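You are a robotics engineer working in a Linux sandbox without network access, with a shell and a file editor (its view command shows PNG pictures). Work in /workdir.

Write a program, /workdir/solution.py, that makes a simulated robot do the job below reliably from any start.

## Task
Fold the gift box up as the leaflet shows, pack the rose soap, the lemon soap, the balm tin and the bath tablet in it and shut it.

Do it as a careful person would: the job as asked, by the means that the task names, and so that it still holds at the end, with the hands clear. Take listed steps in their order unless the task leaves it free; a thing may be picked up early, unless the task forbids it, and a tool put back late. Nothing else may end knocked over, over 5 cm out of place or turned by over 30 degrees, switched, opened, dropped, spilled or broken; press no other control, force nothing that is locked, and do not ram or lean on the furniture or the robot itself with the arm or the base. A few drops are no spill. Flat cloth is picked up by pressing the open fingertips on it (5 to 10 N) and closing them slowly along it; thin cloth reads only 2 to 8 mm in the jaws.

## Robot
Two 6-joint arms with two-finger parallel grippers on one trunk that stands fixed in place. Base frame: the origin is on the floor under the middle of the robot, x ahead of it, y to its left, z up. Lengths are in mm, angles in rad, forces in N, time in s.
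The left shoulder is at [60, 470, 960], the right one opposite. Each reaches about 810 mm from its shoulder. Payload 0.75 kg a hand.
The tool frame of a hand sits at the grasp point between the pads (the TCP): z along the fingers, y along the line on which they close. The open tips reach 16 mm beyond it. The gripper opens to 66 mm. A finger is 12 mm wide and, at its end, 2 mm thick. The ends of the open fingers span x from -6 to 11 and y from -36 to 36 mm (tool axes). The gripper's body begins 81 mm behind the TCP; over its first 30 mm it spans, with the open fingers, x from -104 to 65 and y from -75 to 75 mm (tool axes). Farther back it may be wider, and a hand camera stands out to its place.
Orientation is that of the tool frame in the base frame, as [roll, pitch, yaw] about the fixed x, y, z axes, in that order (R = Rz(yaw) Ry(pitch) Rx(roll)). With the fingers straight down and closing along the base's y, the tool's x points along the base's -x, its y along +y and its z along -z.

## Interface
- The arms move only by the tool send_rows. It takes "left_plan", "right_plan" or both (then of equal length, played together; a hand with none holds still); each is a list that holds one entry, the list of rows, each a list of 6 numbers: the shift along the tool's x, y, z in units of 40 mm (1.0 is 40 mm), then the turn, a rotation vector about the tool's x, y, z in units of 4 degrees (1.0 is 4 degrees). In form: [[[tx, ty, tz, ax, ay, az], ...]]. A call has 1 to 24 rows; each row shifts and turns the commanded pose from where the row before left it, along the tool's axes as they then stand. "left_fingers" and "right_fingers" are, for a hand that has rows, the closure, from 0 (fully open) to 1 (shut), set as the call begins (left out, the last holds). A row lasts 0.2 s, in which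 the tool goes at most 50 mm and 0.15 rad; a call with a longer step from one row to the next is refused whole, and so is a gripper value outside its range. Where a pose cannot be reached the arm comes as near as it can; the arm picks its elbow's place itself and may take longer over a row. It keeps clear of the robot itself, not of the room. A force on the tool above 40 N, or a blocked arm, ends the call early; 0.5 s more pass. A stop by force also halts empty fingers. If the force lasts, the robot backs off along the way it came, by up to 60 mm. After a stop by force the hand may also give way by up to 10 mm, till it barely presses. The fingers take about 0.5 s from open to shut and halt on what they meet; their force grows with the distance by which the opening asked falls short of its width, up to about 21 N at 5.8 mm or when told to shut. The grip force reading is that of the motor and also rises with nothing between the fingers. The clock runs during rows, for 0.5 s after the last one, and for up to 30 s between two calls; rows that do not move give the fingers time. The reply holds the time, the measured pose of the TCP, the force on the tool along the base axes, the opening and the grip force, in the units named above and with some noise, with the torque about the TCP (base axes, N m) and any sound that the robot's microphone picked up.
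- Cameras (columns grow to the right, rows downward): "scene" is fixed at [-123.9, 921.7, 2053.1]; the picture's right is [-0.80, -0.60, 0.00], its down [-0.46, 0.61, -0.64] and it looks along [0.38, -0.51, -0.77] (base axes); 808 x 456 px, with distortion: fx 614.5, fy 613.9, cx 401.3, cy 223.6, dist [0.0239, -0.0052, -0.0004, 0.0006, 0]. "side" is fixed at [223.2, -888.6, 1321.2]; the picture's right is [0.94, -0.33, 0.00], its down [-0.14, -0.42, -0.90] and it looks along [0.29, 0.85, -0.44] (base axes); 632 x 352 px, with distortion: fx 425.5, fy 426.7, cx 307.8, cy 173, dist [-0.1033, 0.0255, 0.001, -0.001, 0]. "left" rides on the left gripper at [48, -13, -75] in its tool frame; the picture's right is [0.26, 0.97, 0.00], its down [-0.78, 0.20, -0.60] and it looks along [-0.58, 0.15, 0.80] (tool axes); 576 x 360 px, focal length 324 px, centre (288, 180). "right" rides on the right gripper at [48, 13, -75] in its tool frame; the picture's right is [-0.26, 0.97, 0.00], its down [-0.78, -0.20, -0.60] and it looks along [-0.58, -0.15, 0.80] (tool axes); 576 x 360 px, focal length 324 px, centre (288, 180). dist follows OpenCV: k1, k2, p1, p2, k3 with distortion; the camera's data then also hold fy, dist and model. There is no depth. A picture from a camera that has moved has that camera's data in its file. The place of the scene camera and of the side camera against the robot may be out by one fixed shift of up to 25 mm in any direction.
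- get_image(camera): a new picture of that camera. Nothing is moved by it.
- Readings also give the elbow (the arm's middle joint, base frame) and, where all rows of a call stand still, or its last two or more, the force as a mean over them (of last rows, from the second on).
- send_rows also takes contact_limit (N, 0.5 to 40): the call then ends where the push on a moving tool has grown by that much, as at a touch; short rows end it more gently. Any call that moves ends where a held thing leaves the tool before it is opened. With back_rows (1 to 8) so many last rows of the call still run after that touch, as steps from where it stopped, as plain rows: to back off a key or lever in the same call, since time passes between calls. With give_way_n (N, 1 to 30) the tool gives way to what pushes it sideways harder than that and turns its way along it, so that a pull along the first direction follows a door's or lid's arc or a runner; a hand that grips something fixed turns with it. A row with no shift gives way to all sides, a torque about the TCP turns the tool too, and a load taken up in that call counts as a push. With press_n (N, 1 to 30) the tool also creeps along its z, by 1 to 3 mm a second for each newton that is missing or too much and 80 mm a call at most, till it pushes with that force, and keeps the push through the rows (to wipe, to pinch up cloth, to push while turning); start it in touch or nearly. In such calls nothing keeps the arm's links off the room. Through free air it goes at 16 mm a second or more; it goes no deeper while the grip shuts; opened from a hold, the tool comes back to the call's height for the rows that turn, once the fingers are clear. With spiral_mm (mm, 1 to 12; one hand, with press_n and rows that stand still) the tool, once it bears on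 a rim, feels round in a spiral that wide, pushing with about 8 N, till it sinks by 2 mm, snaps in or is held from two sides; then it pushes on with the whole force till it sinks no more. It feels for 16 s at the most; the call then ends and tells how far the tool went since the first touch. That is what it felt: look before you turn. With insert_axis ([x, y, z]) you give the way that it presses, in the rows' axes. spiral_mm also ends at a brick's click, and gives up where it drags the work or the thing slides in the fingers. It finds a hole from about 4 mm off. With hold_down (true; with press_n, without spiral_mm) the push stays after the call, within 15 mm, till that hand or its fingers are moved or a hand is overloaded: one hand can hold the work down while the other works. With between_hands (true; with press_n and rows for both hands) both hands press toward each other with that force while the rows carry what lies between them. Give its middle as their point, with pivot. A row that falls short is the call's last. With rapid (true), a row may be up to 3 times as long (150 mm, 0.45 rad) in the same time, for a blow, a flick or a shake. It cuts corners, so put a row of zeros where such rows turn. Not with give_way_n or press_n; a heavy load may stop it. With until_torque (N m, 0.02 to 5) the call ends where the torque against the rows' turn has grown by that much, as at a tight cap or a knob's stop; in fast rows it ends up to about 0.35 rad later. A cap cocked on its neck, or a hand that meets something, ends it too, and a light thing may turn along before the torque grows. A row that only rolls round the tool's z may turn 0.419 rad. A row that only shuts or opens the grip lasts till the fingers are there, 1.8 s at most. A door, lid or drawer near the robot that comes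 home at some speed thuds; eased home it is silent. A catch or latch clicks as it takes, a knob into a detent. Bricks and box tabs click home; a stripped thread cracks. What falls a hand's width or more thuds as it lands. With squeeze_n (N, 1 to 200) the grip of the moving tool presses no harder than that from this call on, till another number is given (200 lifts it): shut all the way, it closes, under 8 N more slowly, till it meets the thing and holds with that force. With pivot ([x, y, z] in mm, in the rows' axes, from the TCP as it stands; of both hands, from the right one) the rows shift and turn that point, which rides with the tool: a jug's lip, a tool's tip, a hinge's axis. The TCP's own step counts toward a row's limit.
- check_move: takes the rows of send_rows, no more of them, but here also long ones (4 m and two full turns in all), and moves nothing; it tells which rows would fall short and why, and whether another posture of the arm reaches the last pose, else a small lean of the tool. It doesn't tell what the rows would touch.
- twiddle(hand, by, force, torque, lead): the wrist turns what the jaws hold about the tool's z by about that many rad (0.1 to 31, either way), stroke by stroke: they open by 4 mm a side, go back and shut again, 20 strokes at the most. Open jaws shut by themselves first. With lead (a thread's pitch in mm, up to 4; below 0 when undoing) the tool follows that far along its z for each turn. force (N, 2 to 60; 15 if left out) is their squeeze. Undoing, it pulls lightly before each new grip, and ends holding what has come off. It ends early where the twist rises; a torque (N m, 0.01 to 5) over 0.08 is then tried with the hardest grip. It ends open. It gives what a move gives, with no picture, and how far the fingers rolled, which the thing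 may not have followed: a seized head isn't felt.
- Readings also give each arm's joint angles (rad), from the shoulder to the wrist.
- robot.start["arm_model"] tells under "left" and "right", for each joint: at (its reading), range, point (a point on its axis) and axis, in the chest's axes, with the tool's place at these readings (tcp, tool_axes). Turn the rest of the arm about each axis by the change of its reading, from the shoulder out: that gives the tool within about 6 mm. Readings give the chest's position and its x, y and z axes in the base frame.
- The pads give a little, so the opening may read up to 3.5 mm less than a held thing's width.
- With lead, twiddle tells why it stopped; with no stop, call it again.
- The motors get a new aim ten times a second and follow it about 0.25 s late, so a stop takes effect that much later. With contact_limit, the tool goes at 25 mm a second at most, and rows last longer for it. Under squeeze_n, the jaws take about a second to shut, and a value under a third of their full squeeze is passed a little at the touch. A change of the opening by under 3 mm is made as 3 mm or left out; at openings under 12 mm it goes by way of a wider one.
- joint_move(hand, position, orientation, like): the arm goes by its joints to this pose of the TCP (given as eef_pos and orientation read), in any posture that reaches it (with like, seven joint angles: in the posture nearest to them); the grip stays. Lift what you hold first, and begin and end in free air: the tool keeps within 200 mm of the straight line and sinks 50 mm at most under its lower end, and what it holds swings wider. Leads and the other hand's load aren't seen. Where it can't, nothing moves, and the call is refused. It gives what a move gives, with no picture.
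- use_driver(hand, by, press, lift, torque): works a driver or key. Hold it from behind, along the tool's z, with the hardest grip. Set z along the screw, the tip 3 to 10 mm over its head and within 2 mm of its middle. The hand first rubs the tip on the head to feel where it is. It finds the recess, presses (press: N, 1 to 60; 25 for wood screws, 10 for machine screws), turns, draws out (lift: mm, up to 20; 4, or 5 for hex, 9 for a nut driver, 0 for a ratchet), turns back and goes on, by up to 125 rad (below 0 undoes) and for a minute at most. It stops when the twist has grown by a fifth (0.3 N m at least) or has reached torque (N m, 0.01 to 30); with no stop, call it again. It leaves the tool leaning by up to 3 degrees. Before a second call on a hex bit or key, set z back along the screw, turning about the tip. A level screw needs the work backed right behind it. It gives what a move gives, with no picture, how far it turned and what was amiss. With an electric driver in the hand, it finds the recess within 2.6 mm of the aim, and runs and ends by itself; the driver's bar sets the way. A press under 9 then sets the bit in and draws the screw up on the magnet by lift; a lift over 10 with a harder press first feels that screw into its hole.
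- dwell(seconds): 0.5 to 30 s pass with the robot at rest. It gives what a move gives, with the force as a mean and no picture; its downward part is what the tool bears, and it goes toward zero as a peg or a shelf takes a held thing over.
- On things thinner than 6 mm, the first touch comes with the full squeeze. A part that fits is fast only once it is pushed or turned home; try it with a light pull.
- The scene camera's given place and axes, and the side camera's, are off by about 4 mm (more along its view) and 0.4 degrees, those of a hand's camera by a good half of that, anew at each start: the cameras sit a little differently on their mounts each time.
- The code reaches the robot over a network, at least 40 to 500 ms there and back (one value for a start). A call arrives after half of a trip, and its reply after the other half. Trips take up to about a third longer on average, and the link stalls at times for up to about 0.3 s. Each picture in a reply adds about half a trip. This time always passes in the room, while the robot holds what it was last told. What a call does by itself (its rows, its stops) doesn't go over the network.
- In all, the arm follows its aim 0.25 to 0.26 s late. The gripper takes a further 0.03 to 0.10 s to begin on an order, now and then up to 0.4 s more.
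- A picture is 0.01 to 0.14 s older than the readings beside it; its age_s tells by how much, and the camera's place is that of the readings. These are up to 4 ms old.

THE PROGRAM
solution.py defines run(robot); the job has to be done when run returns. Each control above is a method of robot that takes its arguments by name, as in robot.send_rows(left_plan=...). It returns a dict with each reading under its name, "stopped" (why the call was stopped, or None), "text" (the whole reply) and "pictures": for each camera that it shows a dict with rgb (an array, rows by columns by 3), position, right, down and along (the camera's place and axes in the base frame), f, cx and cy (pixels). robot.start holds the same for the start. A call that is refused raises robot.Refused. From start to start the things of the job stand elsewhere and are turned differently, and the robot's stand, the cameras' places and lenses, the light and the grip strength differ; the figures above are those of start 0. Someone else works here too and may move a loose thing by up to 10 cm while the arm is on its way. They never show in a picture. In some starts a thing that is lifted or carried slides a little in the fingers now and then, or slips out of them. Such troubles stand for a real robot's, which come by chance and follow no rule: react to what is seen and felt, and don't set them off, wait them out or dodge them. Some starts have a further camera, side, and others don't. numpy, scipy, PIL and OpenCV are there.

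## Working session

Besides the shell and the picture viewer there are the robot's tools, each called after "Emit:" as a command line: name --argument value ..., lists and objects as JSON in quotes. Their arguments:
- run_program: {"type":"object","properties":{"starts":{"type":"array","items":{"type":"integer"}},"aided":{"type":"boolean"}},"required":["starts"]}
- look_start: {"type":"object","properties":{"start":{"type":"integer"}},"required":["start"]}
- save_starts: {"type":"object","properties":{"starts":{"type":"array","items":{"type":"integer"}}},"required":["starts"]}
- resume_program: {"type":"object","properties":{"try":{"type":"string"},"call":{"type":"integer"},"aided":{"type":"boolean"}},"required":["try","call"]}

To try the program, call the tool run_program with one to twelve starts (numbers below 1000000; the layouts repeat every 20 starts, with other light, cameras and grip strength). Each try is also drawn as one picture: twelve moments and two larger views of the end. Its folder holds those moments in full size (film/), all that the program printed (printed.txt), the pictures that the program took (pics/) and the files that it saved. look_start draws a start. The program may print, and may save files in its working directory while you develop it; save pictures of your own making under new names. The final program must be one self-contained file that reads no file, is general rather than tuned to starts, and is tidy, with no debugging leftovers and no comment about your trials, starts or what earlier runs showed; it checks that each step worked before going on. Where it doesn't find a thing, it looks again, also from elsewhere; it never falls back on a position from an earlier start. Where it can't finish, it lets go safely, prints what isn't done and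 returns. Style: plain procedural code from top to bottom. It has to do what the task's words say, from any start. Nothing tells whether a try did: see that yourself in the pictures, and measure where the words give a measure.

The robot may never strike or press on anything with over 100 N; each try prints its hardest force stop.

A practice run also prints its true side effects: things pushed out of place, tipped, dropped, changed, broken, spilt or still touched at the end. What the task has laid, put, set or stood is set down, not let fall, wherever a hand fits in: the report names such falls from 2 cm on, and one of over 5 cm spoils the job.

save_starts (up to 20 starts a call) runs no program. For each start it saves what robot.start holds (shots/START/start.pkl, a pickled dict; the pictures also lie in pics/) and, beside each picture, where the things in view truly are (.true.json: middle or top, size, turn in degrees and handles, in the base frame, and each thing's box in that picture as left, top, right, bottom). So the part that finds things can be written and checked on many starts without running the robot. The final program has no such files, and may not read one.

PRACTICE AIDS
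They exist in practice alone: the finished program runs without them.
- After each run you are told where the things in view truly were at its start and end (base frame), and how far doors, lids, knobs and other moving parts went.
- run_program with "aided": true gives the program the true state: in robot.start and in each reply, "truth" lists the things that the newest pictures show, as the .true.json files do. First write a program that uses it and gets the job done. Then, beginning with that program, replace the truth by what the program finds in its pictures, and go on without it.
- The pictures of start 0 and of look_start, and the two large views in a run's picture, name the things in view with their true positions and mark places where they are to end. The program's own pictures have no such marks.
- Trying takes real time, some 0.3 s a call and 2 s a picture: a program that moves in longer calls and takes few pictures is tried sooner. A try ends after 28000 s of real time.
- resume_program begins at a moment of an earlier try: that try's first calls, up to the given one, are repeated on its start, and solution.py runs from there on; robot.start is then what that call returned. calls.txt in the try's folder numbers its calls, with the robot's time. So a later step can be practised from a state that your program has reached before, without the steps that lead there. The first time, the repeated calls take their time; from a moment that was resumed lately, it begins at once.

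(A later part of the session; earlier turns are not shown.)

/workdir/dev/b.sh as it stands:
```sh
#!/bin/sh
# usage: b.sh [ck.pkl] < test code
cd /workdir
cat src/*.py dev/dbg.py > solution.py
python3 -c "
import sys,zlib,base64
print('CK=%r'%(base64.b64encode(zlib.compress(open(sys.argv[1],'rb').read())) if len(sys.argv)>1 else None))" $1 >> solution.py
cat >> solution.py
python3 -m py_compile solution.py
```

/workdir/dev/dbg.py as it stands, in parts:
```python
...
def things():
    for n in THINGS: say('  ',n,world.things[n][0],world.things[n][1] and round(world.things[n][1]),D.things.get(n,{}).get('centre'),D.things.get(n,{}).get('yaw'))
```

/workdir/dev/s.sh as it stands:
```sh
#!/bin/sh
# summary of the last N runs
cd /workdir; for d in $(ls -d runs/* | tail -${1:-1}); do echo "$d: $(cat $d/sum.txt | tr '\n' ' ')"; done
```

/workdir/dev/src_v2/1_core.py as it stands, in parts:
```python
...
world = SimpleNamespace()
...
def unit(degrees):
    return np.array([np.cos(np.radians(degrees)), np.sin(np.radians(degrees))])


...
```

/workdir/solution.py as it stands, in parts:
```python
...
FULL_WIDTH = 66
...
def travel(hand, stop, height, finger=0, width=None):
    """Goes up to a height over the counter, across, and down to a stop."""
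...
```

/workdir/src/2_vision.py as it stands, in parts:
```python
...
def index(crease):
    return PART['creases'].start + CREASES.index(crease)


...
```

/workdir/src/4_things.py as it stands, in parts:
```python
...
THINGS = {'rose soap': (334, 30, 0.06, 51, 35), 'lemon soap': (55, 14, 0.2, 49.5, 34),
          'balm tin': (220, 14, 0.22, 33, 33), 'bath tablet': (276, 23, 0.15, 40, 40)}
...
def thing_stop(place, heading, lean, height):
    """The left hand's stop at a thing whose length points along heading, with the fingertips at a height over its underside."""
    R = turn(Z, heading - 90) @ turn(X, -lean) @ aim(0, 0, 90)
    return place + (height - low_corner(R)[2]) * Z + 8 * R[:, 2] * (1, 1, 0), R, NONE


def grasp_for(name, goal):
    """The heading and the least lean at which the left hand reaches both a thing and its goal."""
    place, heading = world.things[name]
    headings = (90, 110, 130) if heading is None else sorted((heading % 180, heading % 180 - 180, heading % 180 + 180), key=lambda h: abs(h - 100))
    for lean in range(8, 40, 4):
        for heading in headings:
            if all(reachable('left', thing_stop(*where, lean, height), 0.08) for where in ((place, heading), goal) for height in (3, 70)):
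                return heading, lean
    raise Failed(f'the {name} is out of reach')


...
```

View /workdir/v/a.png

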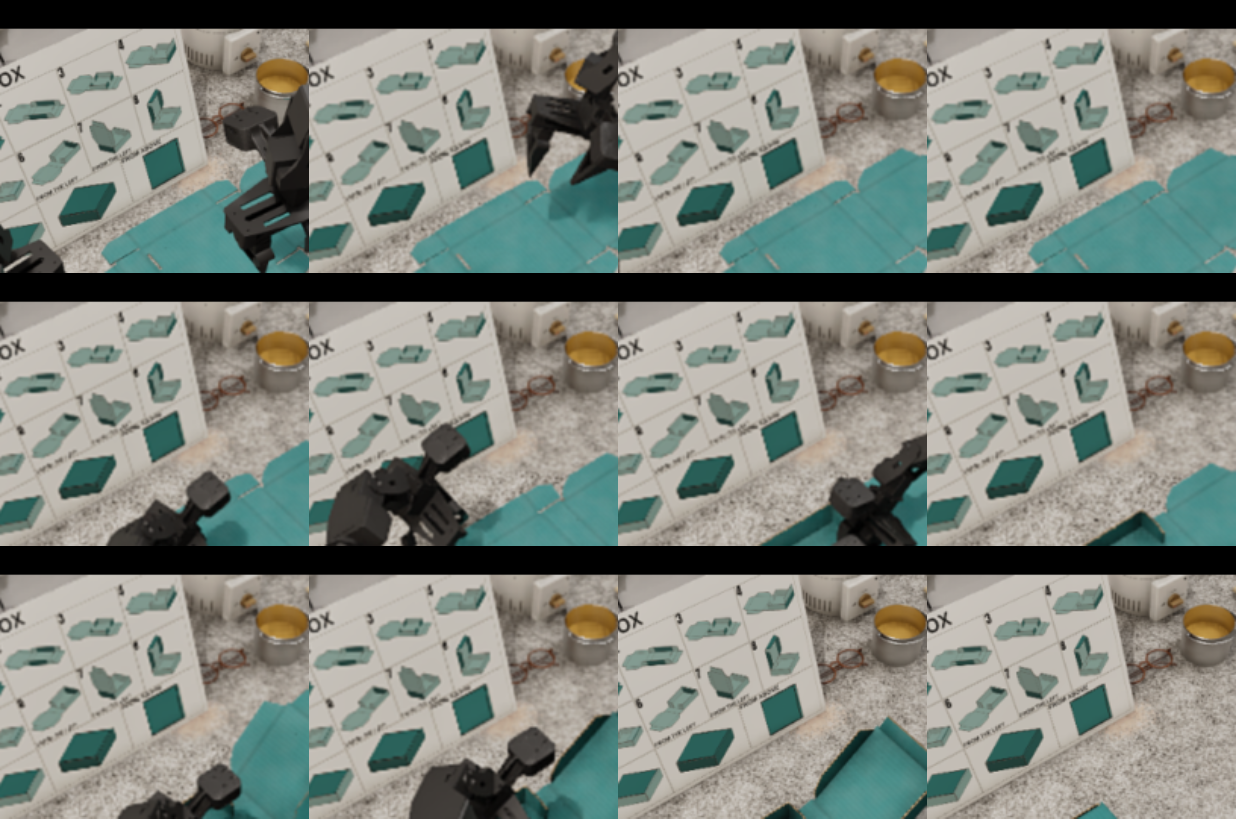

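```bash
cd /workdir && python3 - <<'E'
p='src/4_things.py';s=open(p).read()
a=s.index('def grasp_for');b=s.index('    for lean in range(8, 40, 4):')
s=s[:a]+'''def finger_room(name, heading):
    """How far the open fingers round a thing stay from the other things and from what stands at the back of the counter."""
    place, across = world.things[name][0], np.r_[unit(heading + 90), 0]
    gaps = [np.linalg.norm(place + side * across - world.things[other][0]) - 30 for other in THINGS if other != name for side in (-32, 32)]
    return min(*gaps, world.edge + 275 - place[0] - 62 * abs(across[0]))


def grasp_for(name, goal):
    """The heading and the least lean at which the left hand reaches both a thing and its goal."""
    place, heading = world.things[name]
    if heading is None:
        headings = sorted(range(90, 191, 20), key=lambda h: -min(finger_room(name, h), 0))[:3]
    else:
        headings = sorted(heading % 180 + np.array([0, -180, 180]), key=lambda h: abs(h - 100))
'''+s[b:]
open(p,'w').write(s)
E
sed -n 110,340p src/5_fold.py
```

```text
def carry(goal, slack):
    """Slides the box square onto a place by one of its walls."""
    for _ in range(4):
        if box_is_at(goal, slack):
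            return
        for hand in HANDS:
            let_go(hand)
        hand, place, R = take_wall()
        world.state[PART['box']] = *on_counter(*goal), 0
        move(hand, [at(place, R)], step=12, rest=1)
        leave_wall(hand, place, R)
        observe(hand, place * (0.5, 0.5, 0), R)
    if not box_is_at(goal, 2 * slack):
        raise Failed('the box would not be moved')


def tilt_tray(panel, press, degrees):
    """Starts a crease from its long end: the left hand holds the flat panel down and the right tilts the rest up."""
    for hand in HANDS:
        let_go(hand)
    observe('right', (-30, -10, 0), ear_pose(-1))
    _, place, R = take_wall()
    move('right', [at(place, R, -2 * Z)])
    hold_down('left', np.array([*press, 3]), aim(-90, 42), 20, 14)
    point, axis = np.r_[PANELS[panel][1], HALF_CARD], np.r_[PANELS[panel][2], 0]

    def stop(degrees, lift=0):
        tilt = turn(axis, -degrees)
        return at(point + tilt @ (place - point), turn(axis, -degrees / 2) @ R, lift * tilt[:, 2])

    rest = 0.55 * (degrees - 10)
    move('right', [stop(a, 2.5) for a in np.linspace(0, degrees, 8)[1:]] + [stop(degrees, 2.5)] * 2 + [stop(degrees - 10), stop(rest)], step=15)
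    let_go('left')
    move('right', [stop(0)], step=10, rest=1)
    leave_wall('right', place, R)
    expect({panel: rest}, 5)


def observe(hand, target, R, distance=220, guesses=({},)):
    """Looks at the box with a hand's camera; if it is not made out, with the scene camera and then from farther off."""
    target, before = np.array(target, float), box_frame()[1]
    shot = view(hand, target, R, distance, guesses=guesses)
    if not shot or shot.misfit > 0.25:
        overview(guesses)
        shot = view(hand, target * 0.5, R, distance + 80, guesses=guesses)
    if not shot:
        raise Failed('the box was lost from sight')
    if presses(OTHER[hand]) and np.linalg.norm(box_frame()[1] - before) > 30:
        raise Failed('the box has moved')
    return shot


def each(crease, angles):
    return [{crease: degrees} for degrees in angles]


# ---------------------------------------------------------------- sides and ears

def side_pose(s):
    """The right hand's pose for the near (-1) or the far (1) side: leaning back, its pads along the crease."""
    R = turn(X, 20) @ aim(90 + 90 * s, 6 if s > 0 else 28, 90 * s)
    return R @ turn(Z, 10 * s * np.sign(R[2, 0] * R[0, 1]))


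def bend_side(name, s):
    """Gets a pad under a side's edge and pushes the side right over, so that it springs back to about upright."""
    R, start, length, radius, end = side_pose(s), angle(name), 43, 30, 163
    finger, slope = np.sign(R[0, 1] * s), np.degrees(np.arctan2(-R[2, 2], -s * R[0, 2]))
    overlap = min(length - radius, length * unit(start)[1] - 1) if s > 0 else length - radius

    def arc(degrees, effort=1):
        cos, sin = unit(degrees)
        along, normal = np.array([s * cos, 0, sin]), np.array([-s * sin, 0, cos])
        back = np.insert(unit(max(degrees, slope)), 1, 0) * (s, 1, 1)
        p = length * along - np.interp(degrees, (45, 80), (overlap, length - radius)) * back
        force = normal * np.interp(degrees, (0, 17, 35, 130, end), (0, 5, 3, 4.5, 20)) - along * np.interp(degrees, (20, 60), (5, 0))
        return at((76.5 * s, -62, 1.5 - low_corner(R)[2]) + p - 1.5 * normal, R, effort * force)

    p, tool, _ = arc(start)
    p = p + box_frame()[0] @ (8 * s * X)
    travel('right', (p - 30 * tool[:, 2], tool, NONE), 80, finger, 50)
    move('right', [(p, tool, NONE)] + [arc(a) for a in np.r_[start:140:9, 140:end:4, end]], finger, step=6, rest=5)
    move('right', [arc(150, 0.3), arc(130, 0.5), arc(110, 0.2), arc(90, 0), arc(70, 0), at((110 * s, -62, 75), R)], finger, step=10)
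    unsettle()
    expect({name: 85, name + ' front ear': -33, name + ' back ear': -33}, 10)


def fold_side(name, s):
    """The near side is begun where it overhangs the counter, the far side by tilting the blank."""
    for attempt in range(7):
        flat, angles = angle(name) < 12, (0, 20, 50, 82)
        if flat and s < 0:
            drag_blank((max(world.edge + 85, 306), max(-100, -100 + 0.9 * (world.edge - 335))))
        elif flat:
            tilt_tray(name, (93, 55), 44)
            angles = angles[1:]
        hold_down('left', np.array([-15 * s, 23, 3]), aim(-90, 42))
        observe('right', (85 * s, -25, 15), side_pose(s), guesses=each(name, angles))
        if stands(name, 79 - 1.5 * attempt):
            let_go('left')
            return
        if flat or angle(name) >= 12:
            bend_side(name, s)
    raise Failed(f'the {name} side would not stand')


def ear_pose(end):
    return turn(X, -22 * end) @ aim(0, 0, 90 * end)


def bend_ear(hand, s, end, narrowest):
    """Swings an ear in round its upright crease and pinches it back toward its side."""
    R = ear_pose(end)
    inner = np.sign(-s * R[0, 1])

    def stop(inward, outward, up=0, lean=0):
        return at((s * (76.5 - inward), end * (78.3 + outward), 10 + up), turn(s * Y, lean) @ R)

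    travel(hand, stop(-44, 38, 50, 10), 90, -inner, 54)
    move(hand, [stop(*p, 0, 10) for p in ((-44, 28), (-22, 32), (0, 38), (20, 34), (34, 18), (38, 0))], -inner, step=10)
    move(hand, [stop(34, 18, 0, 10), stop(20, 40, 15, 10), stop(15, 50, 45, 5), stop(-40, 52, 45)], -inner, step=15)
    move(hand, [stop(*p) for p in ((12, 42), (28, 28), (37, 10), (36, -4), (34, -12))], inner, step=8)
    for p, width, rest in (((-3, -16), 42, 0), ((-2, -28), 28, 0), ((-2, -32), narrowest, 1), ((-2, -28), 28, 0), ((-6, -16), 46, 0)):
        move(hand, [stop(*p)], -inner, width, step=5, rest=rest)
    move(hand, [stop(-10, -10), stop(-10, 16), stop(-10, 30, 55)], -inner, step=10)
    unsettle()


def fold_ears(hand, end):
    """Folds in both back ears (end -1) or both front ears (end 1)."""
    hold_base(OTHER[hand])
    for side, s in (('near', -1), ('far', 1)):
        name = side + (' front ear' if end > 0 else ' back ear')
        for attempt in range(4):
            observe(hand, (50 * s, 80 * end, 25), ear_pose(end), guesses=each(name, (-33, 0, 30, 60, 85)))
            if stands(name, 76 - 3 * attempt):
                break
            bend_ear(hand, s, end, 12)
            expect({name: 85}, 10)
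        else:
            raise Failed(f'the {name} would not stay in')


# ---------------------------------------------------------------- the front wall

FRONT, LOCKED, SPRUNG = ('front', 'top', 'inner'), (89, 84, 95), (46, 60, 50)


def front_stop(y, z, tilt, force=(0, 0)):
    """A stop of the left hand over the box's middle line; its finger -1 is the one toward the back."""
    return at((0, y, z), aim(-90, tilt, -90), np.array([0, *force]))


def front_fold():
    return angle('top') + angle('inner')


def on_inner(front, fold, off=1.5):
    """A point (y, z) on the inner wall's outer face."""
    return ((81.5, 1.5) + 43.1 * unit(front) + 6.6 * unit(front + min(0.85 * fold, 90))
            + 31 * unit(front + fold) + off * unit(front + fold - 90))


def raise_front():
    """Pushes the front wall up against the ears, then overbends the top crease by pressing close beside it."""
    def stop(centre, radius, degrees, push):
        return front_stop(*(centre + radius * unit(degrees) + 3.5 * unit(degrees - 90)), 35, push * unit(degrees + 90))

    def beside_top(front, degrees, push):
        return stop((81.5, 1.5) + 43.1 * unit(front), np.interp(degrees, (100, 170), (17, 14)), degrees, push)

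    travel('left', front_stop(200, 45, 35), 80, width=0)
    move('left', [front_stop(188, 4, 35), front_stop(166, 6, 35), front_stop(158, 18, 35, (-2, 2))]
         + [stop((81.5, 1.5), radius, a, 2.5) for a, radius in ((30, 76), (45, 70), (60, 65), (75, 62), (88, 60))], step=8)
    for way, push in ((((91, 105, 9), (91, 125, 11), (91, 145, 13)), 9), (((91, 165, 15), (88, 178, 17), (75, 176, 18)), 2),
                      (((60, 168, 18), (45, 159, 18), (32, 151, 17)), 6)):
        move('left', [beside_top(*a) for a in way], step=3, rest=1, brace=braced('right', -push * Y))
    move('left', [beside_top(40, 120, 0), front_stop(135, 82, 35)], step=8, brace=braced('right', NONE))
    unsettle()
    expect({'front': 40, 'top': 62}, 8)


def roll_front():
    """Rolls the inner wall over the ears with one finger while the other backs the wall, and pinches its tabs home."""
    front, fold, clicks = angle('front'), front_fold(), world.clicks

    def stop(front, fold, tilt, push, off=1.5):
        return front_stop(*on_inner(front, fold, off), tilt, push * unit(front + fold + 90) * (fold <= 92, 1))

    p, R, _ = stop(front, fold, 30, 0, 16)
    travel('left', (p + 30 * Z, R, NONE), 110, -1, 50)
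    move('left', [(p, R, NONE)] + [stop(front + share * (87 - front), fold + share * max(70 - fold, 0), 30, 3 * share)
                                   for share in (0, 0.35, 0.7, 1)], -1, step=8)
    move('left', [stop(89, max(fold, 75), 28, 5), stop(90, max(fold, 92), 20, 6)], -1, 43, step=5, rest=1)
    for fold, tilt in ((110, 8), (125, 0), (140, 0), (155, 0), (168, 0), (180, 0)):
        y, z = on_inner(90, fold)
        move('left', [front_stop(y, z, tilt, (0, -12))], -1, (84 - y) / unit(tilt)[0], step=4)
    move('left', [front_stop(78, 13, 0)], 0, 0, step=4, rest=2)
    for _ in range(3):
        if world.clicks >= clicks + 2:
            break
        grip('left', 18)
        move('left', [front_stop(78.3, 28, 0)], step=8)
        grip('left', 0, 5, squeeze_n=9)
        move('left', [front_stop(78.3, 28, 0, (0, -20)), front_stop(78.3, 12, 0, (0, -22))], step=4)
        grip('left', 0, squeeze_n=200)
        move('left', [front_stop(78.3, 12, 0)])
    grip('left', 30)
    move('left', [front_stop(78.3, 80, 0)])
    unsettle()
    expect(dict(zip(FRONT, LOCKED if world.clicks > clicks else SPRUNG)), 6)


def fold_front():
    guesses = [dict(zip(FRONT, angles)) for angles in ((0, 0, 0), (14, 0, 0), (46, 5, 0), (46, 32, 2), (40, 62, 2), SPRUNG, LOCKED)]
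    for attempt in range(7):
        if angle('front') < 7:
            tilt_tray('front', (0, 101), 35)
        hold_base('right')
        observe('left', (-15, 90, 20), turn(Y, -15) @ aim(-90, 20, -90), 290, guesses)
        if world.clicks and angle('front') > 80 and front_fold() > 160:
            world.locked = dict(zip(FRONT, LOCKED)) | dict.fromkeys(('near', 'far', 'near front ear', 'far front ear'), 89)
            let_go('right')
            return
        if angle('front') > 25 and front_fold() > 52 - 5 * attempt:
            roll_front()
        elif angle('front') >= 7:
            raise_front()
    raise Failed('the front wall would not lock')
```

```bash
cd /workdir && python3 - <<'E'
p='src/4_things.py';s=open(p).read()
s=s.replace("""    for _ in range(4):
        place, (heading, lean) = world.things[name][0], grasp_for(name, goal)
        travel('left', thing_stop(place + 25 * np.r_[unit(heading), 0], heading, lean, 75), 90, width=FULL_WIDTH)""",
"""    for ahead, height in ((25, 75), (25, 75), (10, 110), (40, 95)):
        place, (heading, lean) = world.things[name][0], grasp_for(name, goal)
        travel('left', thing_stop(place + ahead * np.r_[unit(heading), 0], heading, lean, height), 90, width=FULL_WIDTH)""")
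open(p,'w').write(s)
E
sh dev/b.sh </dev/null && python3 -c "import ast;ast.parse(open('solution.py').read())"
```

```text
(no output)
```

Emit:
run_program --starts '[34,20,25,41,44,31]' --aided true

```text
start 34: the program ran to its end; ended at 970 s after 399 calls; force stops 0; side effects: none; picture: runs/106_start34/film.png
truly, at the start (base frame, mm): gift box middle [510.0, -100.0, 839.0], turned 180.0 degrees; rose soap middle [527.0, 222.0, 847.0], turned -68.0 degrees; gift box inside top [510.0, -102.0, 841.0], turned 180.0 degrees; lemon soap middle [448.0, 119.0, 847.0], turned -87.0 degrees; balm tin middle [534.0, 134.0, 847.0], turned 6.0 degrees; bath tablet middle [451.0, 233.0, 847.0], turned -2.0 degrees; gift box right side middle [412.0, -100.0, 839.0], turned to 0.0 degrees (shut 90.0, open 0.0); gift box right front ear middle [412.0, 5.0, 839.0], turned to -0.0 degrees (shut 90.0, open 0.0); gift box right back ear middle [412.0, -203.0, 839.0], turned to 0.0 degrees (shut 90.0, open 0.0); gift box front wall middle [510.0, 3.0, 839.0], turned to -0.0 degrees (shut 90.0, open 0.0); gift box back wall middle [510.0, -204.0, 839.0], turned to -0.0 degrees (shut 90.0, open 0.0); gift box wall top middle [510.0, 28.0, 839.0], turned to 0.0 degrees (shut 90.0, open 0.0); gift box right lid wing middle [422.0, -304.0, 839.0], turned to 0.0 degrees (shut 90.0, open 0.0); gift box inner wall middle [510.0, 52.0, 839.0], turned to 0.0 degrees (shut 90.0, open 0.0); gift box lid middle [510.0, -302.0, 839.0], turned to 0.0 degrees (shut 90.0, open 0.0); gift box left side middle [608.0, -100.0, 839.0], turned to 0.0 degrees (shut 90.0, open 0.0)
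truly, at the end (base frame, mm): gift box middle [440.0, 50.0, 839.0], turned -179.0 degrees; rose soap middle [471.0, 16.0, 850.0], turned -88.0 degrees; gift box inside top [440.0, 48.0, 841.0], turned -179.0 degrees; lemon soap middle [410.0, 14.0, 850.0], turned -88.0 degrees; balm tin middle [409.0, 73.0, 850.0], turned -12.0 degrees; bath tablet middle [469.0, 76.0, 850.0], turned -1.0 degrees; gift box right front ear middle [389.0, 127.0, 861.0], turned to 89.5 degrees (shut 90.0, open 0.0); gift box wall top middle [438.0, 128.0, 883.0], turned to 89.1 degrees (shut 90.0, open 0.0); gift box front wall middle [438.0, 131.0, 861.0], turned to 89.4 degrees (shut 90.0, open 0.0); gift box inner wall middle [438.0, 125.0, 861.0], turned to 91.5 degrees (shut 90.0, open 0.0); gift box lid flap middle [438.0, 121.0, 865.0], turned to 85.7 degrees (shut 90.0, open 0.0); gift box left front ear middle [488.0, 129.0, 861.0], turned to 89.5 degrees (shut 90.0, open 0.0); wax pot's bail middle [675.0, -430.0, 899.0], turned to -0.0 degrees (shut 0.0, open 180.0)
truly, parts that move: gift box right side turns from 90 (shut) to 0 (open) degrees: 0 at the start, 0 to 158.3 on the way, 89.1 at the end; gift box right front ear turns from 90 (shut) to 0 (open) degrees: -0 at the start, -70.5 to 165.5 on the way, 89.5 at the end; gift box right back ear turns from 90 (shut) to 0 (open) degrees: 0 at the start, -65 to 166.3 on the way, 89.3 at the end; gift box front wall turns from 90 (shut) to 0 (open) degrees: -0 at the start, -0 to 91.7 on the way, 89.4 at the end; gift box back wall turns from 90 (shut) to 0 (open) degrees: -0 at the start, -1.4 to 90.6 on the way, 87.8 at the end; gift box wall top turns from 90 (shut) to 0 (open) degrees: 0 at the start, -0.1 to 120.8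 on the way, 89.1 at the end; gift box right lid wing turns from 90 (shut) to 0 (open) degrees: 0 at the start, 0 to 172 on the way, 91.9 at the end; gift box inner wall turns from 90 (shut) to 0 (open) degrees: 0 at the start, 0 to 106.1 on the way, 91.5 at the end
The box is folded, packed and shut.

start 20: the program ran to its end; ended at 951 s after 432 calls; force stops 0; side effects: none; picture: runs/106_start20/film.png
truly, at the start (base frame, mm): gift box middle [532.0, -156.0, 839.0], turned -173.0 degrees; rose soap middle [555.0, 175.0, 847.0], turned -71.0 degrees; gift box inside top [532.0, -158.0, 841.0], turned -173.0 degrees; lemon soap middle [451.0, 73.0, 847.0], turned -69.0 degrees; balm tin middle [529.0, 85.0, 847.0], turned -6.0 degrees; bath tablet middle [468.0, 184.0, 847.0], turned 10.0 degrees; gift box right side middle [435.0, -168.0, 839.0], turned to 0.0 degrees (shut 90.0, open 0.0); gift box right front ear middle [422.0, -64.0, 839.0], turned to -0.0 degrees (shut 90.0, open 0.0); gift box right back ear middle [448.0, -270.0, 839.0], turned to 0.0 degrees (shut 90.0, open 0.0); gift box front wall middle [519.0, -53.0, 839.0], turned to -0.0 degrees (shut 90.0, open 0.0); gift box wall top middle [516.0, -29.0, 839.0], turned to 0.0 degrees (shut 90.0, open 0.0); gift box inner wall middle [513.0, -4.0, 839.0], turned to 0.0 degrees (shut 90.0, open 0.0); gift box back wall middle [545.0, -258.0, 839.0], turned to -0.0 degrees (shut 90.0, open 0.0); gift box right lid wing middle [470.0, -370.0, 839.0], turned to 0.0 degrees (shut 90.0, open 0.0); gift box left side middle [630.0, -144.0, 839.0], turned to 0.0 degrees (shut 90.0, open 0.0); gift box left front ear middle [616.0, -39.0, 839.0], turned to -0.0 degrees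 (shut 90.0, open 0.0)
truly, at the end (base frame, mm): gift box middle [437.0, 47.0, 839.0], turned -179.0 degrees; rose soap middle [466.0, 13.0, 850.0], turned -89.0 degrees; gift box inside top [437.0, 45.0, 841.0], turned -179.0 degrees; lemon soap middle [407.0, 11.0, 850.0], turned -88.0 degrees; balm tin middle [405.0, 72.0, 850.0], turned -25.0 degrees; bath tablet middle [464.0, 73.0, 850.0], turned 11.0 degrees; gift box right front ear middle [386.0, 124.0, 861.0], turned to 89.5 degrees (shut 90.0, open 0.0); gift box wall top middle [435.0, 125.0, 883.0], turned to 85.9 degrees (shut 90.0, open 0.0); gift box front wall middle [435.0, 129.0, 861.0], turned to 89.4 degrees (shut 90.0, open 0.0); gift box inner wall middle [435.0, 122.0, 862.0], turned to 94.6 degrees (shut 90.0, open 0.0); gift box lid flap middle [435.0, 118.0, 865.0], turned to 86.5 degrees (shut 90.0, open 0.0); gift box left front ear middle [485.0, 126.0, 861.0], turned to 89.5 degrees (shut 90.0, open 0.0); wax pot's bail middle [675.0, -480.0, 899.0], turned to -0.0 degrees (shut 0.0, open 180.0)
truly, parts that move: gift box right side turns from 90 (shut) to 0 (open) degrees: 0 at the start, 0 to 157.8 on the way, 89 at the end; gift box right front ear turns from 90 (shut) to 0 (open) degrees: -0 at the start, -68.4 to 162 on the way, 89.5 at the end; gift box right back ear turns from 90 (shut) to 0 (open) degrees: 0 at the start, -64.6 to 163.9 on the way, 89.4 at the end; gift box front wall turns from 90 (shut) to 0 (open) degrees: -0 at the start, -0 to 93.6 on the way, 89.4 at the end; gift box wall top turns from 90 (shut) to 0 (open) degrees: 0 at the start, -0.1 to 123.4 on the way, 85.9 at the end; gift box inner wall turns from 90 (shut) to 0 (open) degrees: 0 at the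 start, 0 to 111 on the way, 94.6 at the end; gift box back wall turns from 90 (shut) to 0 (open) degrees: -0 at the start, -1.4 to 90.6 on the way, 88.2 at the end; gift box right lid wing turns from 90 (shut) to 0 (open) degrees: 0 at the start, 0 to 172 on the way, 89.3 at the end
The box is folded, packed and shut.

start 25: the program ran to its end; ended at 929 s after 413 calls; force stops 0; side effects: none; picture: runs/106_start25/film.png
truly, at the start (base frame, mm): gift box middle [410.0, -100.0, 839.0], turned 180.0 degrees; rose soap middle [441.0, 216.0, 847.0], turned -105.0 degrees; gift box inside top [410.0, -102.0, 841.0], turned 180.0 degrees; lemon soap middle [341.0, 139.0, 847.0], turned -80.0 degrees; balm tin middle [426.0, 142.0, 847.0], turned -7.0 degrees; bath tablet middle [355.0, 224.0, 847.0], turned -4.0 degrees; gift box right side middle [312.0, -100.0, 839.0], turned to 0.0 degrees (shut 90.0, open 0.0); gift box right front ear middle [312.0, 5.0, 839.0], turned to -0.0 degrees (shut 90.0, open 0.0); gift box right back ear middle [312.0, -203.0, 839.0], turned to 0.0 degrees (shut 90.0, open 0.0); gift box front wall middle [410.0, 3.0, 839.0], turned to -0.0 degrees (shut 90.0, open 0.0); gift box back wall middle [410.0, -204.0, 839.0], turned to -0.0 degrees (shut 90.0, open 0.0); UV steriliser start button middle [543.0, 300.0, 868.0], slid to -0.0 (shut 0.0, open 2.0); gift box wall top middle [410.0, 28.0, 839.0], turned to 0.0 degrees (shut 90.0, open 0.0); gift box inner wall middle [410.0, 52.0, 839.0], turned to 0.0 degrees (shut 90.0, open 0.0); gift box left side middle [508.0, -100.0, 839.0], turned to 0.0 degrees (shut 90.0, open 0.0); UV steriliser lid middle [599.0, 370.0, 905.0], turned to -0.0 degrees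 (shut 0.0, open 105.0)
truly, at the end (base frame, mm): gift box middle [388.0, 47.0, 839.0], turned 180.0 degrees; rose soap middle [418.0, 15.0, 850.0], turned -90.0 degrees; gift box inside top [388.0, 45.0, 841.0], turned 180.0 degrees; lemon soap middle [357.0, 13.0, 850.0], turned -90.0 degrees; balm tin middle [357.0, 74.0, 850.0], turned -7.0 degrees; bath tablet middle [416.0, 72.0, 850.0], turned -6.0 degrees; wax pot's bail middle [575.0, -430.0, 899.0], turned to -0.0 degrees (shut 0.0, open 180.0); UV steriliser start button middle [543.0, 300.0, 868.0], slid to -0.0 (shut 0.0, open 2.0); UV steriliser lid middle [599.0, 370.0, 905.0], turned to -0.0 degrees (shut 0.0, open 105.0); gift box right front ear middle [339.0, 125.0, 861.0], turned to 89.5 degrees (shut 90.0, open 0.0); gift box wall top middle [388.0, 125.0, 883.0], turned to 88.8 degrees (shut 90.0, open 0.0); gift box front wall middle [388.0, 128.0, 861.0], turned to 89.4 degrees (shut 90.0, open 0.0); gift box inner wall middle [388.0, 122.0, 861.0], turned to 91.8 degrees (shut 90.0, open 0.0); gift box lid flap middle [388.0, 117.0, 865.0], turned to 85.0 degrees (shut 90.0, open 0.0); UV steriliser middle [600.0, 370.0, 868.0], turned -90.0 degrees; wax pot middle [610.0, -430.0, 871.0], turned -90.0 degrees
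truly, parts that move: gift box right side turns from 90 (shut) to 0 (open) degrees: 0 at the start, 0 to 157.8 on the way, 89.1 at the end; gift box right front ear turns from 90 (shut) to 0 (open) degrees: -0 at the start, -69 to 164 on the way, 89.5 at the end; gift box right back ear turns from 90 (shut) to 0 (open) degrees: 0 at the start, -63 to 166 on the way, 89.5 at the end; gift box front wall turns from 90 (shut) to 0 (open) degrees: -0 at the start, -0 to 92 on the way, 89.4 at the end; gift box back wall turns from 90 (shut) to 0 (open) degrees: -0 at the start, -1.4 to 90.6 on the way, 87.1 at the end; UV steriliser start button slides from 0 (shut) to 2 (open) mm: -0 at the start, -0 to -0 on the way, -0 at the end; gift box wall top turns from 90 (shut) to 0 (open) degrees: 0 at the start, 0 to 119.5 on the way, 88.8 at the end; gift box inner wall turns from 90 (shut) to 0 (open) degrees: 0 at the start, 0 to 109.6 on the way, 91.8 at the end
The box is folded, packed and shut.

start 41: the program ran to its end; ended at 990 s after 438 calls; force stops 0; side effects: none; picture: runs/106_start41/film.png
truly, at the start (base frame, mm): gift box middle [529.0, -156.0, 839.0], turned -172.0 degrees; rose soap middle [530.0, 163.0, 847.0], turned -100.0 degrees; gift box inside top [529.0, -157.0, 841.0], turned -172.0 degrees; lemon soap middle [453.0, 98.0, 847.0], turned -86.0 degrees; balm tin middle [557.0, 72.0, 847.0], turned 4.0 degrees; bath tablet middle [455.0, 170.0, 847.0], turned 14.0 degrees; gift box right front ear middle [418.0, -64.0, 839.0], turned to -0.0 degrees (shut 90.0, open 0.0); gift box right side middle [432.0, -169.0, 839.0], turned to 0.0 degrees (shut 90.0, open 0.0); gift box right back ear middle [446.0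, -270.0, 839.0], turned to 0.0 degrees (shut 90.0, open 0.0); gift box front wall middle [516.0, -53.0, 839.0], turned to -0.0 degrees (shut 90.0, open 0.0); gift box wall top middle [512.0, -29.0, 839.0], turned to 0.0 degrees (shut 90.0, open 0.0); gift box inner wall middle [509.0, -4.0, 839.0], turned to 0.0 degrees (shut 90.0, open 0.0); gift box back wall middle [543.0, -258.0, 839.0], turned to -0.0 degrees (shut 90.0, open 0.0); gift box right lid wing middle [469.0, -370.0, 839.0], turned to 0.0 degrees (shut 90.0, open 0.0); gift box left front ear middle [612.0, -38.0, 839.0], turned to -0.0 degrees (shut 90.0, open 0.0); gift box left side middle [627.0, -143.0, 839.0], turned to 0.0 degrees (shut 90.0, open 0.0)
truly, at the end (base frame, mm): gift box middle [445.0, 43.0, 839.0], turned -179.0 degrees; rose soap middle [473.0, 11.0, 850.0], turned -90.0 degrees; gift box inside top [445.0, 42.0, 841.0], turned -179.0 degrees; lemon soap middle [412.0, 8.0, 850.0], turned -89.0 degrees; balm tin middle [413.0, 68.0, 850.0], turned -38.0 degrees; bath tablet middle [473.0, 69.0, 850.0], turned 15.0 degrees; gift box right front ear middle [393.0, 121.0, 861.0], turned to 89.5 degrees (shut 90.0, open 0.0); gift box wall top middle [443.0, 122.0, 883.0], turned to 89.9 degrees (shut 90.0, open 0.0); gift box front wall middle [443.0, 125.0, 861.0], turned to 89.4 degrees (shut 90.0, open 0.0); gift box inner wall middle [443.0, 118.0, 861.0], turned to 90.1 degrees (shut 90.0, open 0.0); gift box lid flap middle [443.0, 114.0, 865.0], turned to 86.2 degrees (shut 90.0, open 0.0); gift box left front ear middle [493.0, 123.0, 861.0], turned to 89.5 degrees (shut 90.0, open 0.0); wax pot's bail middle [675.0, -480.0, 899.0], turned to -0.0 degrees (shut 0.0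, open 180.0)
truly, parts that move: gift box right front ear turns from 90 (shut) to 0 (open) degrees: -0 at the start, -69 to 163.2 on the way, 89.5 at the end; gift box right side turns from 90 (shut) to 0 (open) degrees: 0 at the start, 0 to 157.9 on the way, 89.1 at the end; gift box right back ear turns from 90 (shut) to 0 (open) degrees: 0 at the start, -65 to 166.8 on the way, 89.4 at the end; gift box front wall turns from 90 (shut) to 0 (open) degrees: -0 at the start, -0.3 to 92.4 on the way, 89.4 at the end; gift box wall top turns from 90 (shut) to 0 (open) degrees: 0 at the start, -0.1 to 116.7 on the way, 89.9 at the end; gift box inner wall turns from 90 (shut) to 0 (open) degrees: 0 at the start, 0 to 98.3 on the way, 90.1 at the end; gift box back wall turns from 90 (shut) to 0 (open) degrees: -0 at the start, -1.4 to 90.6 on the way, 88.5 at the end; gift box right lid wing turns from 90 (shut) to 0 (open) degrees: 0 at the start, 0 to 166.9 on the way, 87.3 at the end
The box is folded, packed and shut.

start 44: the program ran to its end; ended at 1541 s after 600 calls; force stops 0; side effects: none; picture: runs/106_start44/film.png
truly, at the start (base frame, mm): gift box middle [335.0, -254.0, 839.0], turned -169.0 degrees; rose soap middle [393.0, 54.0, 847.0], turned -87.0 degrees; gift box inside top [335.0, -255.0, 841.0], turned -169.0 degrees; lemon soap middle [304.0, -17.0, 847.0], turned -83.0 degrees; balm tin middle [404.0, -11.0, 847.0], turned 5.0 degrees; bath tablet middle [320.0, 83.0, 847.0], turned -5.0 degrees; gift box front wall middle [316.0, -152.0, 839.0], turned to -0.0 degrees (shut 90.0, open 0.0); gift box left side middle [431.0, -236.0, 839.0], turned to 0.0 degrees (shut 90.0, open 0.0); gift box right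 side middle [238.0, -272.0, 839.0], turned to 0.0 degrees (shut 90.0, open 0.0); gift box wall top middle [311.0, -128.0, 839.0], turned to 0.0 degrees (shut 90.0, open 0.0); gift box back wall middle [354.0, -355.0, 839.0], turned to -0.0 degrees (shut 90.0, open 0.0); gift box left front ear middle [412.0, -132.0, 839.0], turned to -0.0 degrees (shut 90.0, open 0.0); gift box inner wall middle [307.0, -104.0, 839.0], turned to 0.0 degrees (shut 90.0, open 0.0); gift box right front ear middle [219.0, -168.0, 839.0], turned to -0.0 degrees (shut 90.0, open 0.0); gift box left back ear middle [450.0, -336.0, 839.0], turned to 0.0 degrees (shut 90.0, open 0.0); gift box leaflet middle [586.0, -166.0, 977.0], turned -90.0 degrees
truly, at the end (base frame, mm): gift box middle [344.0, 36.0, 839.0], turned 179.0 degrees; rose soap middle [373.0, 3.0, 850.0], turned -91.0 degrees; gift box inside top [344.0, 34.0, 841.0], turned 179.0 degrees; lemon soap middle [312.0, 2.0, 850.0], turned -91.0 degrees; balm tin middle [314.0, 61.0, 850.0], turned 7.0 degrees; bath tablet middle [376.0, 79.0, 850.0], turned -46.0 degrees; wax pot's bail middle [525.0, -580.0, 899.0], turned to -0.0 degrees (shut 0.0, open 180.0); gift box wall top middle [345.0, 114.0, 883.0], turned to 90.6 degrees (shut 90.0, open 0.0); gift box right front ear middle [296.0, 115.0, 861.0], turned to 89.5 degrees (shut 90.0, open 0.0); UV steriliser lid middle [549.0, 220.0, 905.0], turned to -0.0 degrees (shut 0.0, open 105.0); gift box front wall middle [345.0, 118.0, 861.0], turned to 89.4 degrees (shut 90.0, open 0.0); spectacles middle [580.0, -450.0, 848.0], turned -90.0 degrees; gift box inner wall middle [345.0, 111.0, 861.0], turned to 89.9 degrees (shut 90.0, open 0.0); gift box lid flap middle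 [345.0, 106.0, 865.0], turned to 85.0 degrees (shut 90.0, open 0.0); wax pot middle [560.0, -580.0, 871.0], turned -90.0 degrees; gift box left front ear middle [395.0, 114.0, 861.0], turned to 89.5 degrees (shut 90.0, open 0.0)
truly, parts that move: gift box front wall turns from 90 (shut) to 0 (open) degrees: -0 at the start, -0 to 92.8 on the way, 89.4 at the end; gift box left side turns from 90 (shut) to 0 (open) degrees: 0 at the start, 0 to 159.7 on the way, 89.1 at the end; gift box right side turns from 90 (shut) to 0 (open) degrees: 0 at the start, 0 to 150.9 on the way, 89.1 at the end; gift box wall top turns from 90 (shut) to 0 (open) degrees: 0 at the start, 0 to 121.4 on the way, 90.6 at the end; gift box back wall turns from 90 (shut) to 0 (open) degrees: -0 at the start, -1.5 to 90.6 on the way, 87.6 at the end; gift box left front ear turns from 90 (shut) to 0 (open) degrees: -0 at the start, -74.7 to 168.2 on the way, 89.5 at the end; gift box inner wall turns from 90 (shut) to 0 (open) degrees: 0 at the start, 0 to 106.1 on the way, 89.9 at the end; gift box right front ear turns from 90 (shut) to 0 (open) degrees: -0 at the start, -43.5 to 165.9 on the way, 89.5 at the end
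The box is folded, packed and shut.

start 31: the program ran to its end; ended at 2184 s after 876 calls; force stops 0; side effects: none; picture: runs/106_start31/film.png
truly, at the start (base frame, mm): gift box middle [379.0, -99.0, 839.0], turned 164.0 degrees; rose soap middle [429.0, 284.0, 847.0], turned -80.0 degrees; gift box inside top [378.0, -101.0, 841.0], turned 164.0 degrees; lemon soap middle [345.0, 170.0, 847.0], turned -99.0 degrees; balm tin middle [458.0, 175.0, 847.0], turned -3.0 degrees; bath tablet middle [348.0, 273.0, 847.0], turned -23.0 degrees; gift box right side middle [284.0, -72.0, 839.0], turned to -0.0 degrees (shut 90.0, open 0.0); gift box right front ear middle [314.0, 29.0, 839.0], turned to -0.0 degrees (shut 90.0, open 0.0); gift box right back ear middle [256.0, -171.0, 839.0], turned to 0.0 degrees (shut 90.0, open 0.0); gift box front wall middle [407.0, 0.0, 839.0], turned to -0.0 degrees (shut 90.0, open 0.0); gift box wall top middle [414.0, 24.0, 839.0], turned to -0.0 degrees (shut 90.0, open 0.0); gift box back wall middle [350.0, -198.0, 839.0], turned to -0.0 degrees (shut 90.0, open 0.0); gift box inner wall middle [421.0, 48.0, 839.0], turned to 0.0 degrees (shut 90.0, open 0.0); UV steriliser start button middle [544.0, 350.0, 868.0], slid to -0.0 (shut 0.0, open 2.0); gift box left side middle [473.0, -126.0, 839.0], turned to 0.0 degrees (shut 90.0, open 0.0); gift box right lid wing middle [237.0, -271.0, 839.0], turned to 0.0 degrees (shut 90.0, open 0.0)
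truly, at the end (base frame, mm): gift box middle [402.0, 85.0, 839.0], turned 172.0 degrees; rose soap middle [429.0, 29.0, 850.0], turned -98.0 degrees; gift box inside top [402.0, 83.0, 841.0], turned 172.0 degrees; lemon soap middle [368.0, 39.0, 850.0], turned -98.0 degrees; balm tin middle [374.0, 106.0, 850.0], turned -8.0 degrees; bath tablet middle [437.0, 96.0, 850.0], turned -33.0 degrees; gift box right front ear middle [364.0, 170.0, 861.0], turned to 89.5 degrees (shut 90.0, open 0.0); UV steriliser start button middle [544.0, 350.0, 868.0], slid to -0.0 (shut 0.0, open 2.0); wax pot's bail middle [575.0, -380.0, 899.0], turned to -0.0 degrees (shut 0.0, open 180.0); gift box wall top middle [414.0, 163.0, 883.0], turned to 87.1 degrees (shut 90.0, open 0.0); UV steriliser lid middle [599.0, 420.0, 905.0], turned to -0.0 degrees (shut 0.0, open 105.0); gift box front wall middle [414.0, 166.0, 861.0], turned to 89.3 degrees (shut 90.0, open 0.0); gift box inner wall middle [413.0, 159.0, 862.0], turned to 92.0 degrees (shut 90.0, open 0.0); UV steriliser middle [600.0, 420.0, 868.0], turned -90.0 degrees; gift box left front ear middle [463.0, 155.0, 861.0], turned to 89.5 degrees (shut 90.0, open 0.0); gift box right side middle [326.0, 96.0, 861.0], turned to 88.9 degrees (shut 90.0, open 0.0)
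truly, parts that move: gift box right side turns from 90 (shut) to 0 (open) degrees: -0 at the start, -0 to 157.6 on the way, 88.9 at the end; gift box right front ear turns from 90 (shut) to 0 (open) degrees: -0 at the start, -68.2 to 164.6 on the way, 89.5 at the end; gift box right back ear turns from 90 (shut) to 0 (open) degrees: 0 at the start, -61.9 to 165 on the way, 88.6 at the end; gift box front wall turns from 90 (shut) to 0 (open) degrees: -0 at the start, -0 to 91.5 on the way, 89.3 at the end; gift box wall top turns from 90 (shut) to 0 (open) degrees: -0 at the start, -0 to 117.3 on the way, 87.1 at the end; gift box back wall turns from 90 (shut) to 0 (open) degrees: -0 at the start, -1.5 to 90.6 on the way, 78.9 at the end; gift box inner wall turns from 90 (shut) to 0 (open) degrees: 0 at the start, 0 to 107.2 on the way, 92 at the end; UV steriliser start button slides from 0 (shut) to 2 (open) mm: -0 at the start, -0 to -0 on the way, -0 at the end
Stopped, since the lid would not stay shut. Not done: shutting
```

```bash
cd /workdir && sh dev/s.sh 6
```

```text
runs/106_start20: 0@29:f 1@66:ppppp 2@88:S 3@122:tS 4@153:EE 5@193:EE 6@268:tRO<236:row 1 (left hand): the held thing left the tool; the co>O 7@292:LB 8@313:TC 9@334:TC 10@346:F 11@396:pppp 12@429:UP END t951 back 87 lid 92 flap 87 {} 
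runs/106_start25: 0@29:f 1@58:pppp 2@80:S 3@114:tS 4@145:EE 5@185:EE 6@247:tRO 7@272:LB 8@293:TC 9@314:TC 10@327:F 11@376:pppp 12@410:UP END t928 back 86 lid 93 flap 85 {'back': 86, 'inner': 92, 'top': 89, 'flap': 85} 
runs/106_start31: 0@29:f 1@44:pp 2@110:S 3@144:tS 4@175:EE 5@215:EE 6@268:tRO 7@293:LB 8@314:TC 9@335:TC 10@348:F 11@399:pppp 12@876:UUUUUU<546:the lid would not stay shut>UUUUUU<710:the lid would not stay shut>UUUUUU<873:the lid would not stay shut> END t2183 back 79 lid 46 flap 78 {'back': 79, 'top': 87, 'flap': 78, 'lid': 46} 
runs/106_start34: 0@29:f 1@58:pppp 2@80:S 3@114:tS 4@145:EE 5@185:EE 6@235:tRO 7@259:LB 8@280:TC 9@301:TC 10@314:F 11@363:pppp 12@396:UP END t969 back 88 lid 92 flap 86 {'inner': 92, 'top': 89, 'flap': 86, 'fw': 93} 
runs/106_start41: 0@29:f 1@58:pppp 2@91:S 3@125:tS 4@156:EE 5@196:EE 6@266:ttRO 7@298:LB 8@319:TC 9@340:TC 10@353:F 11@402:pppp 12@435:UP END t989 back 88 lid 92 flap 86 {'inner': 91, 'top': 90, 'flap': 86} 
runs/106_start44: 0@69:f<38:the lemon soap was not found>f 1@134:ppffffpffpp 2@167:S 3@201:tS 4@235:EE 5@275:EE 6@328:tRO 7@352:LB 8@373:TC 9@395:TC 10@407:F 11@563:ppffffpffffpffffpffffpppp 12@597:UP END t1540 back 86 lid 92 flap 85 {'back': 86, 'inner': 90, 'top': 91, 'flap': 85} 
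```

```bash
cd /workdir && sed -n '/checkpoint 12/,$p' runs/106_start31/out.txt | cut -c1-150 | head -62; sed -n '/^def tuck_stop/,/^def tuck_lid/p;/^def push_stop/,/^def [a-z_]*(/p' src/6_lid.py | awk '!s[$0]++ || $0==""'
```

```text
== checkpoint 12 call 399
400 l[-120 394 231] e[2 -1 2] o66 fw=94
402 LOOK right n5 hits395 1.02 m0.10 s[292, 292, -247] [391.3  36.6 838.9   0.2] 
405 l[0 71 52] e[-3 -1 1] o50
407 r[0 -196 60] e[-2 1 1] o50 lid=18
409 r[0 -16 92] e[-3 -1 -3] o50 lid=42 back=77 lid=58 back=91
411 l[-4 151 117] e[-1 1 3] o50 nbe=90 fbe=90
-- tuck_lid
413 l[0 13 143] e[1 3 4] o66 lid=59 flap=64
414 l[0 37 107] e[0 3 1] o66 flap=51 lid=63
415 r[0 -86 34] e[-2 1 1] o50
416 l[0 39 103] e[-1 2 2] o66
418 l[0 27 98] e[-4 -2 1] o48 box(389,45 y1 t0) flap=78
419 l[0 16 93] e[-6 -5 0] o48 flap=118
420 l[0 22 76] e[-10 -10 5] o48 box(387,47 y1 t0) flap=123 back=88 lid=70
421 l[0 26 60] e[-10 -10 6] o48 flap=128 lid=79
422 l[0 26 58] e[-10 -14 13] o53 back=86 flap=121
423 l[0 27 54] e[-9 -14 18] o54
424 l[0 20 116] e[-3 -2 3] o47 box(390,47 y0 t0) flap=71 back=80 lid=63
427 l[-20 124 170] e[0 1 3] o66 lid=43
428 LOOK left n4 hits326 1.08 m0.06 s[203, 34, -327] [390.7  39.7 838.7  -0.1] flap=55/71
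429 l[0 71 72] e[-1 0 3] o50 nbe=86 fbe=87
430 l[0 71 52] e[-2 0 0] o50 back=48
432 r[0 -112 114] e[-2 0 1] o50
433 r[0 -16 92] e[-5 1 -3] o50 lid=62 back=88
434 r[0 -16 92] e[-5 0 -6] o50 lid=66 back=85
435 l[-3 152 117] e[-1 1 3] o50 nbe=89 fbe=89
-- tuck_lid
438 l[0 37 107] e[0 4 -1] o66 lid=69
439 r[0 -86 34] e[-2 1 2] o50
440 l[0 39 103] e[-1 2 1] o66
442 l[0 27 98] e[-8 -4 1] o47 box(388,54 y1 t0) flap=88 lid=66
443 l[0 16 93] e[-9 -7 0] o48 flap=123
444 l[0 22 76] e[-11 -11 6] o48 flap=130 lid=73
445 l[0 26 60] e[-11 -11 8] o48 lid=80
446 l[0 26 58] e[-9 -15 16] o54 box(389,52 y-1 t0) flap=125 lid=77
447 l[0 27 54] e[-8 -17 24] o54 lid=74
448 l[0 20 116] e[-5 -2 3] o47 box(391,55 y-1 t0) flap=76 lid=63 back=80
451 l[-20 124 170] e[-1 1 3] o66 lid=44
452 LOOK left n4 hits320 1.17 m0.04 s[220, 9, -306] [391.9  48.1 838.8  -1.4] flap=55/76
453 l[0 71 72] e[1 1 2] o50 nbe=86 fbe=87
454 l[0 71 52] e[-1 1 1] o50 back=49
456 r[0 -109 115] e[0 0 1] o50
457 r[0 -16 92] e[-5 2 -3] o50 lid=63 back=87
458 r[0 -16 92] e[-5 2 -5] o50 lid=66 back=85
459 l[-1 153 117] e[-2 0 3] o50 nbe=89 fbe=89
-- tuck_lid
461 l[0 13 143] e[-1 0 4] o66 lid=68
462 l[0 37 107] e[0 4 -1] o66
463 r[0 -86 34] e[-1 1 1] o50
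464 l[0 39 103] e[-1 1 2] o66
466 l[0 27 98] e[-6 -6 -1] o47 box(390,61 y-1 t0) flap=91
467 l[0 16 93] e[-9 -8 0] o48 box(389,63 y0 t0) flap=128 lid=66
468 l[0 22 76] e[-11 -13 6] o48 flap=130 lid=72
469 l[0 26 60] e[-10 -12 8] o49 lid=80 nw=91
470 l[0 26 58] e[-8 -17 19] o54 box(391,60 y-2 t0) flap=124 lid=75
471 l[0 27 54] e[-8 -19 26] o54 lid=73 fw=92
472 l[0 20 116] e[-4 -2 3] o47 box(393,66 y-2 t0) flap=77 lid=61 back=80
475 l[-20 124 170] e[0 0 2] o66 lid=44
476 LOOK left n4 hits322 1.15 m0.05 s[213, 3, -340] [393.7  59.  838.8  -2.8] flap=56/77
477 l[0 71 72] e[0 1 3] o50 nbe=86 fbe=87
478 l[0 71 52] e[0 2 1] o50 back=49
def push_stop(back, lid, push=0, along=75, off=1.5):
    """The right hand's stop with both fingertips against the lid's outer face."""
    origin, axes = lid_frame(back, lid)
    R = aim(90, 50, 0)
    return at(origin + axes @ (0, along, -off) + R[:, 0] * np.interp(back + lid, (130, 150), (5.5, -8.5)), R, push * axes[:, 2])


def tuck_stop(lid, along, pad, push=0, pull=0, off=1.5):
    """The left hand's stop with its back finger on the lid's outer face, meeting it at the angle pad."""
    return lid_stop((88, lid), (0, along, -off), aim(-90, pad + lid - 182, -90), np.array([0, -pull, push]))


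def raise_lid():
    """Pushes the lid up and over while the left hand holds the front wall down."""
    back, lid = lid_angles()
    hold_down('left', np.array([0, 79, 44]), aim(-90, 45), 14)
    travel('right', push_stop(back, lid, 0, 205, 30), 230, width=50)
    move('right', [push_stop(back, lid, 0, along, off) for along, off in ((150, 28), (85, 14), (85, 1.5))], step=12)
    if np.linalg.norm(felt_tip('right') - in_box(here('right')[0])) > 22:
        raise Failed('the hand did not get under the lid')
    way = ((40, 28, 1, 82), (55, 34, 1.5, 78), (70, 40, 2, 75), (82, 44, 2, 75), (90, 48, 2.5, 75), (91, 55, 3, 75))
    move('right', [push_stop(max(b, back), max(l, min(lid, 55)), push, along) for b, l, push, along in way], step=7)
    move('right', [(*push_stop(90, 56)[:2], -3.5 * Z)])
    settle('left')
    move('left', [here('left'), here('left', (0, 0, 5)), here('left', (0, 30, 22)), here('left', (0, 80, 65))], step=15)


def tuck_lid():
```

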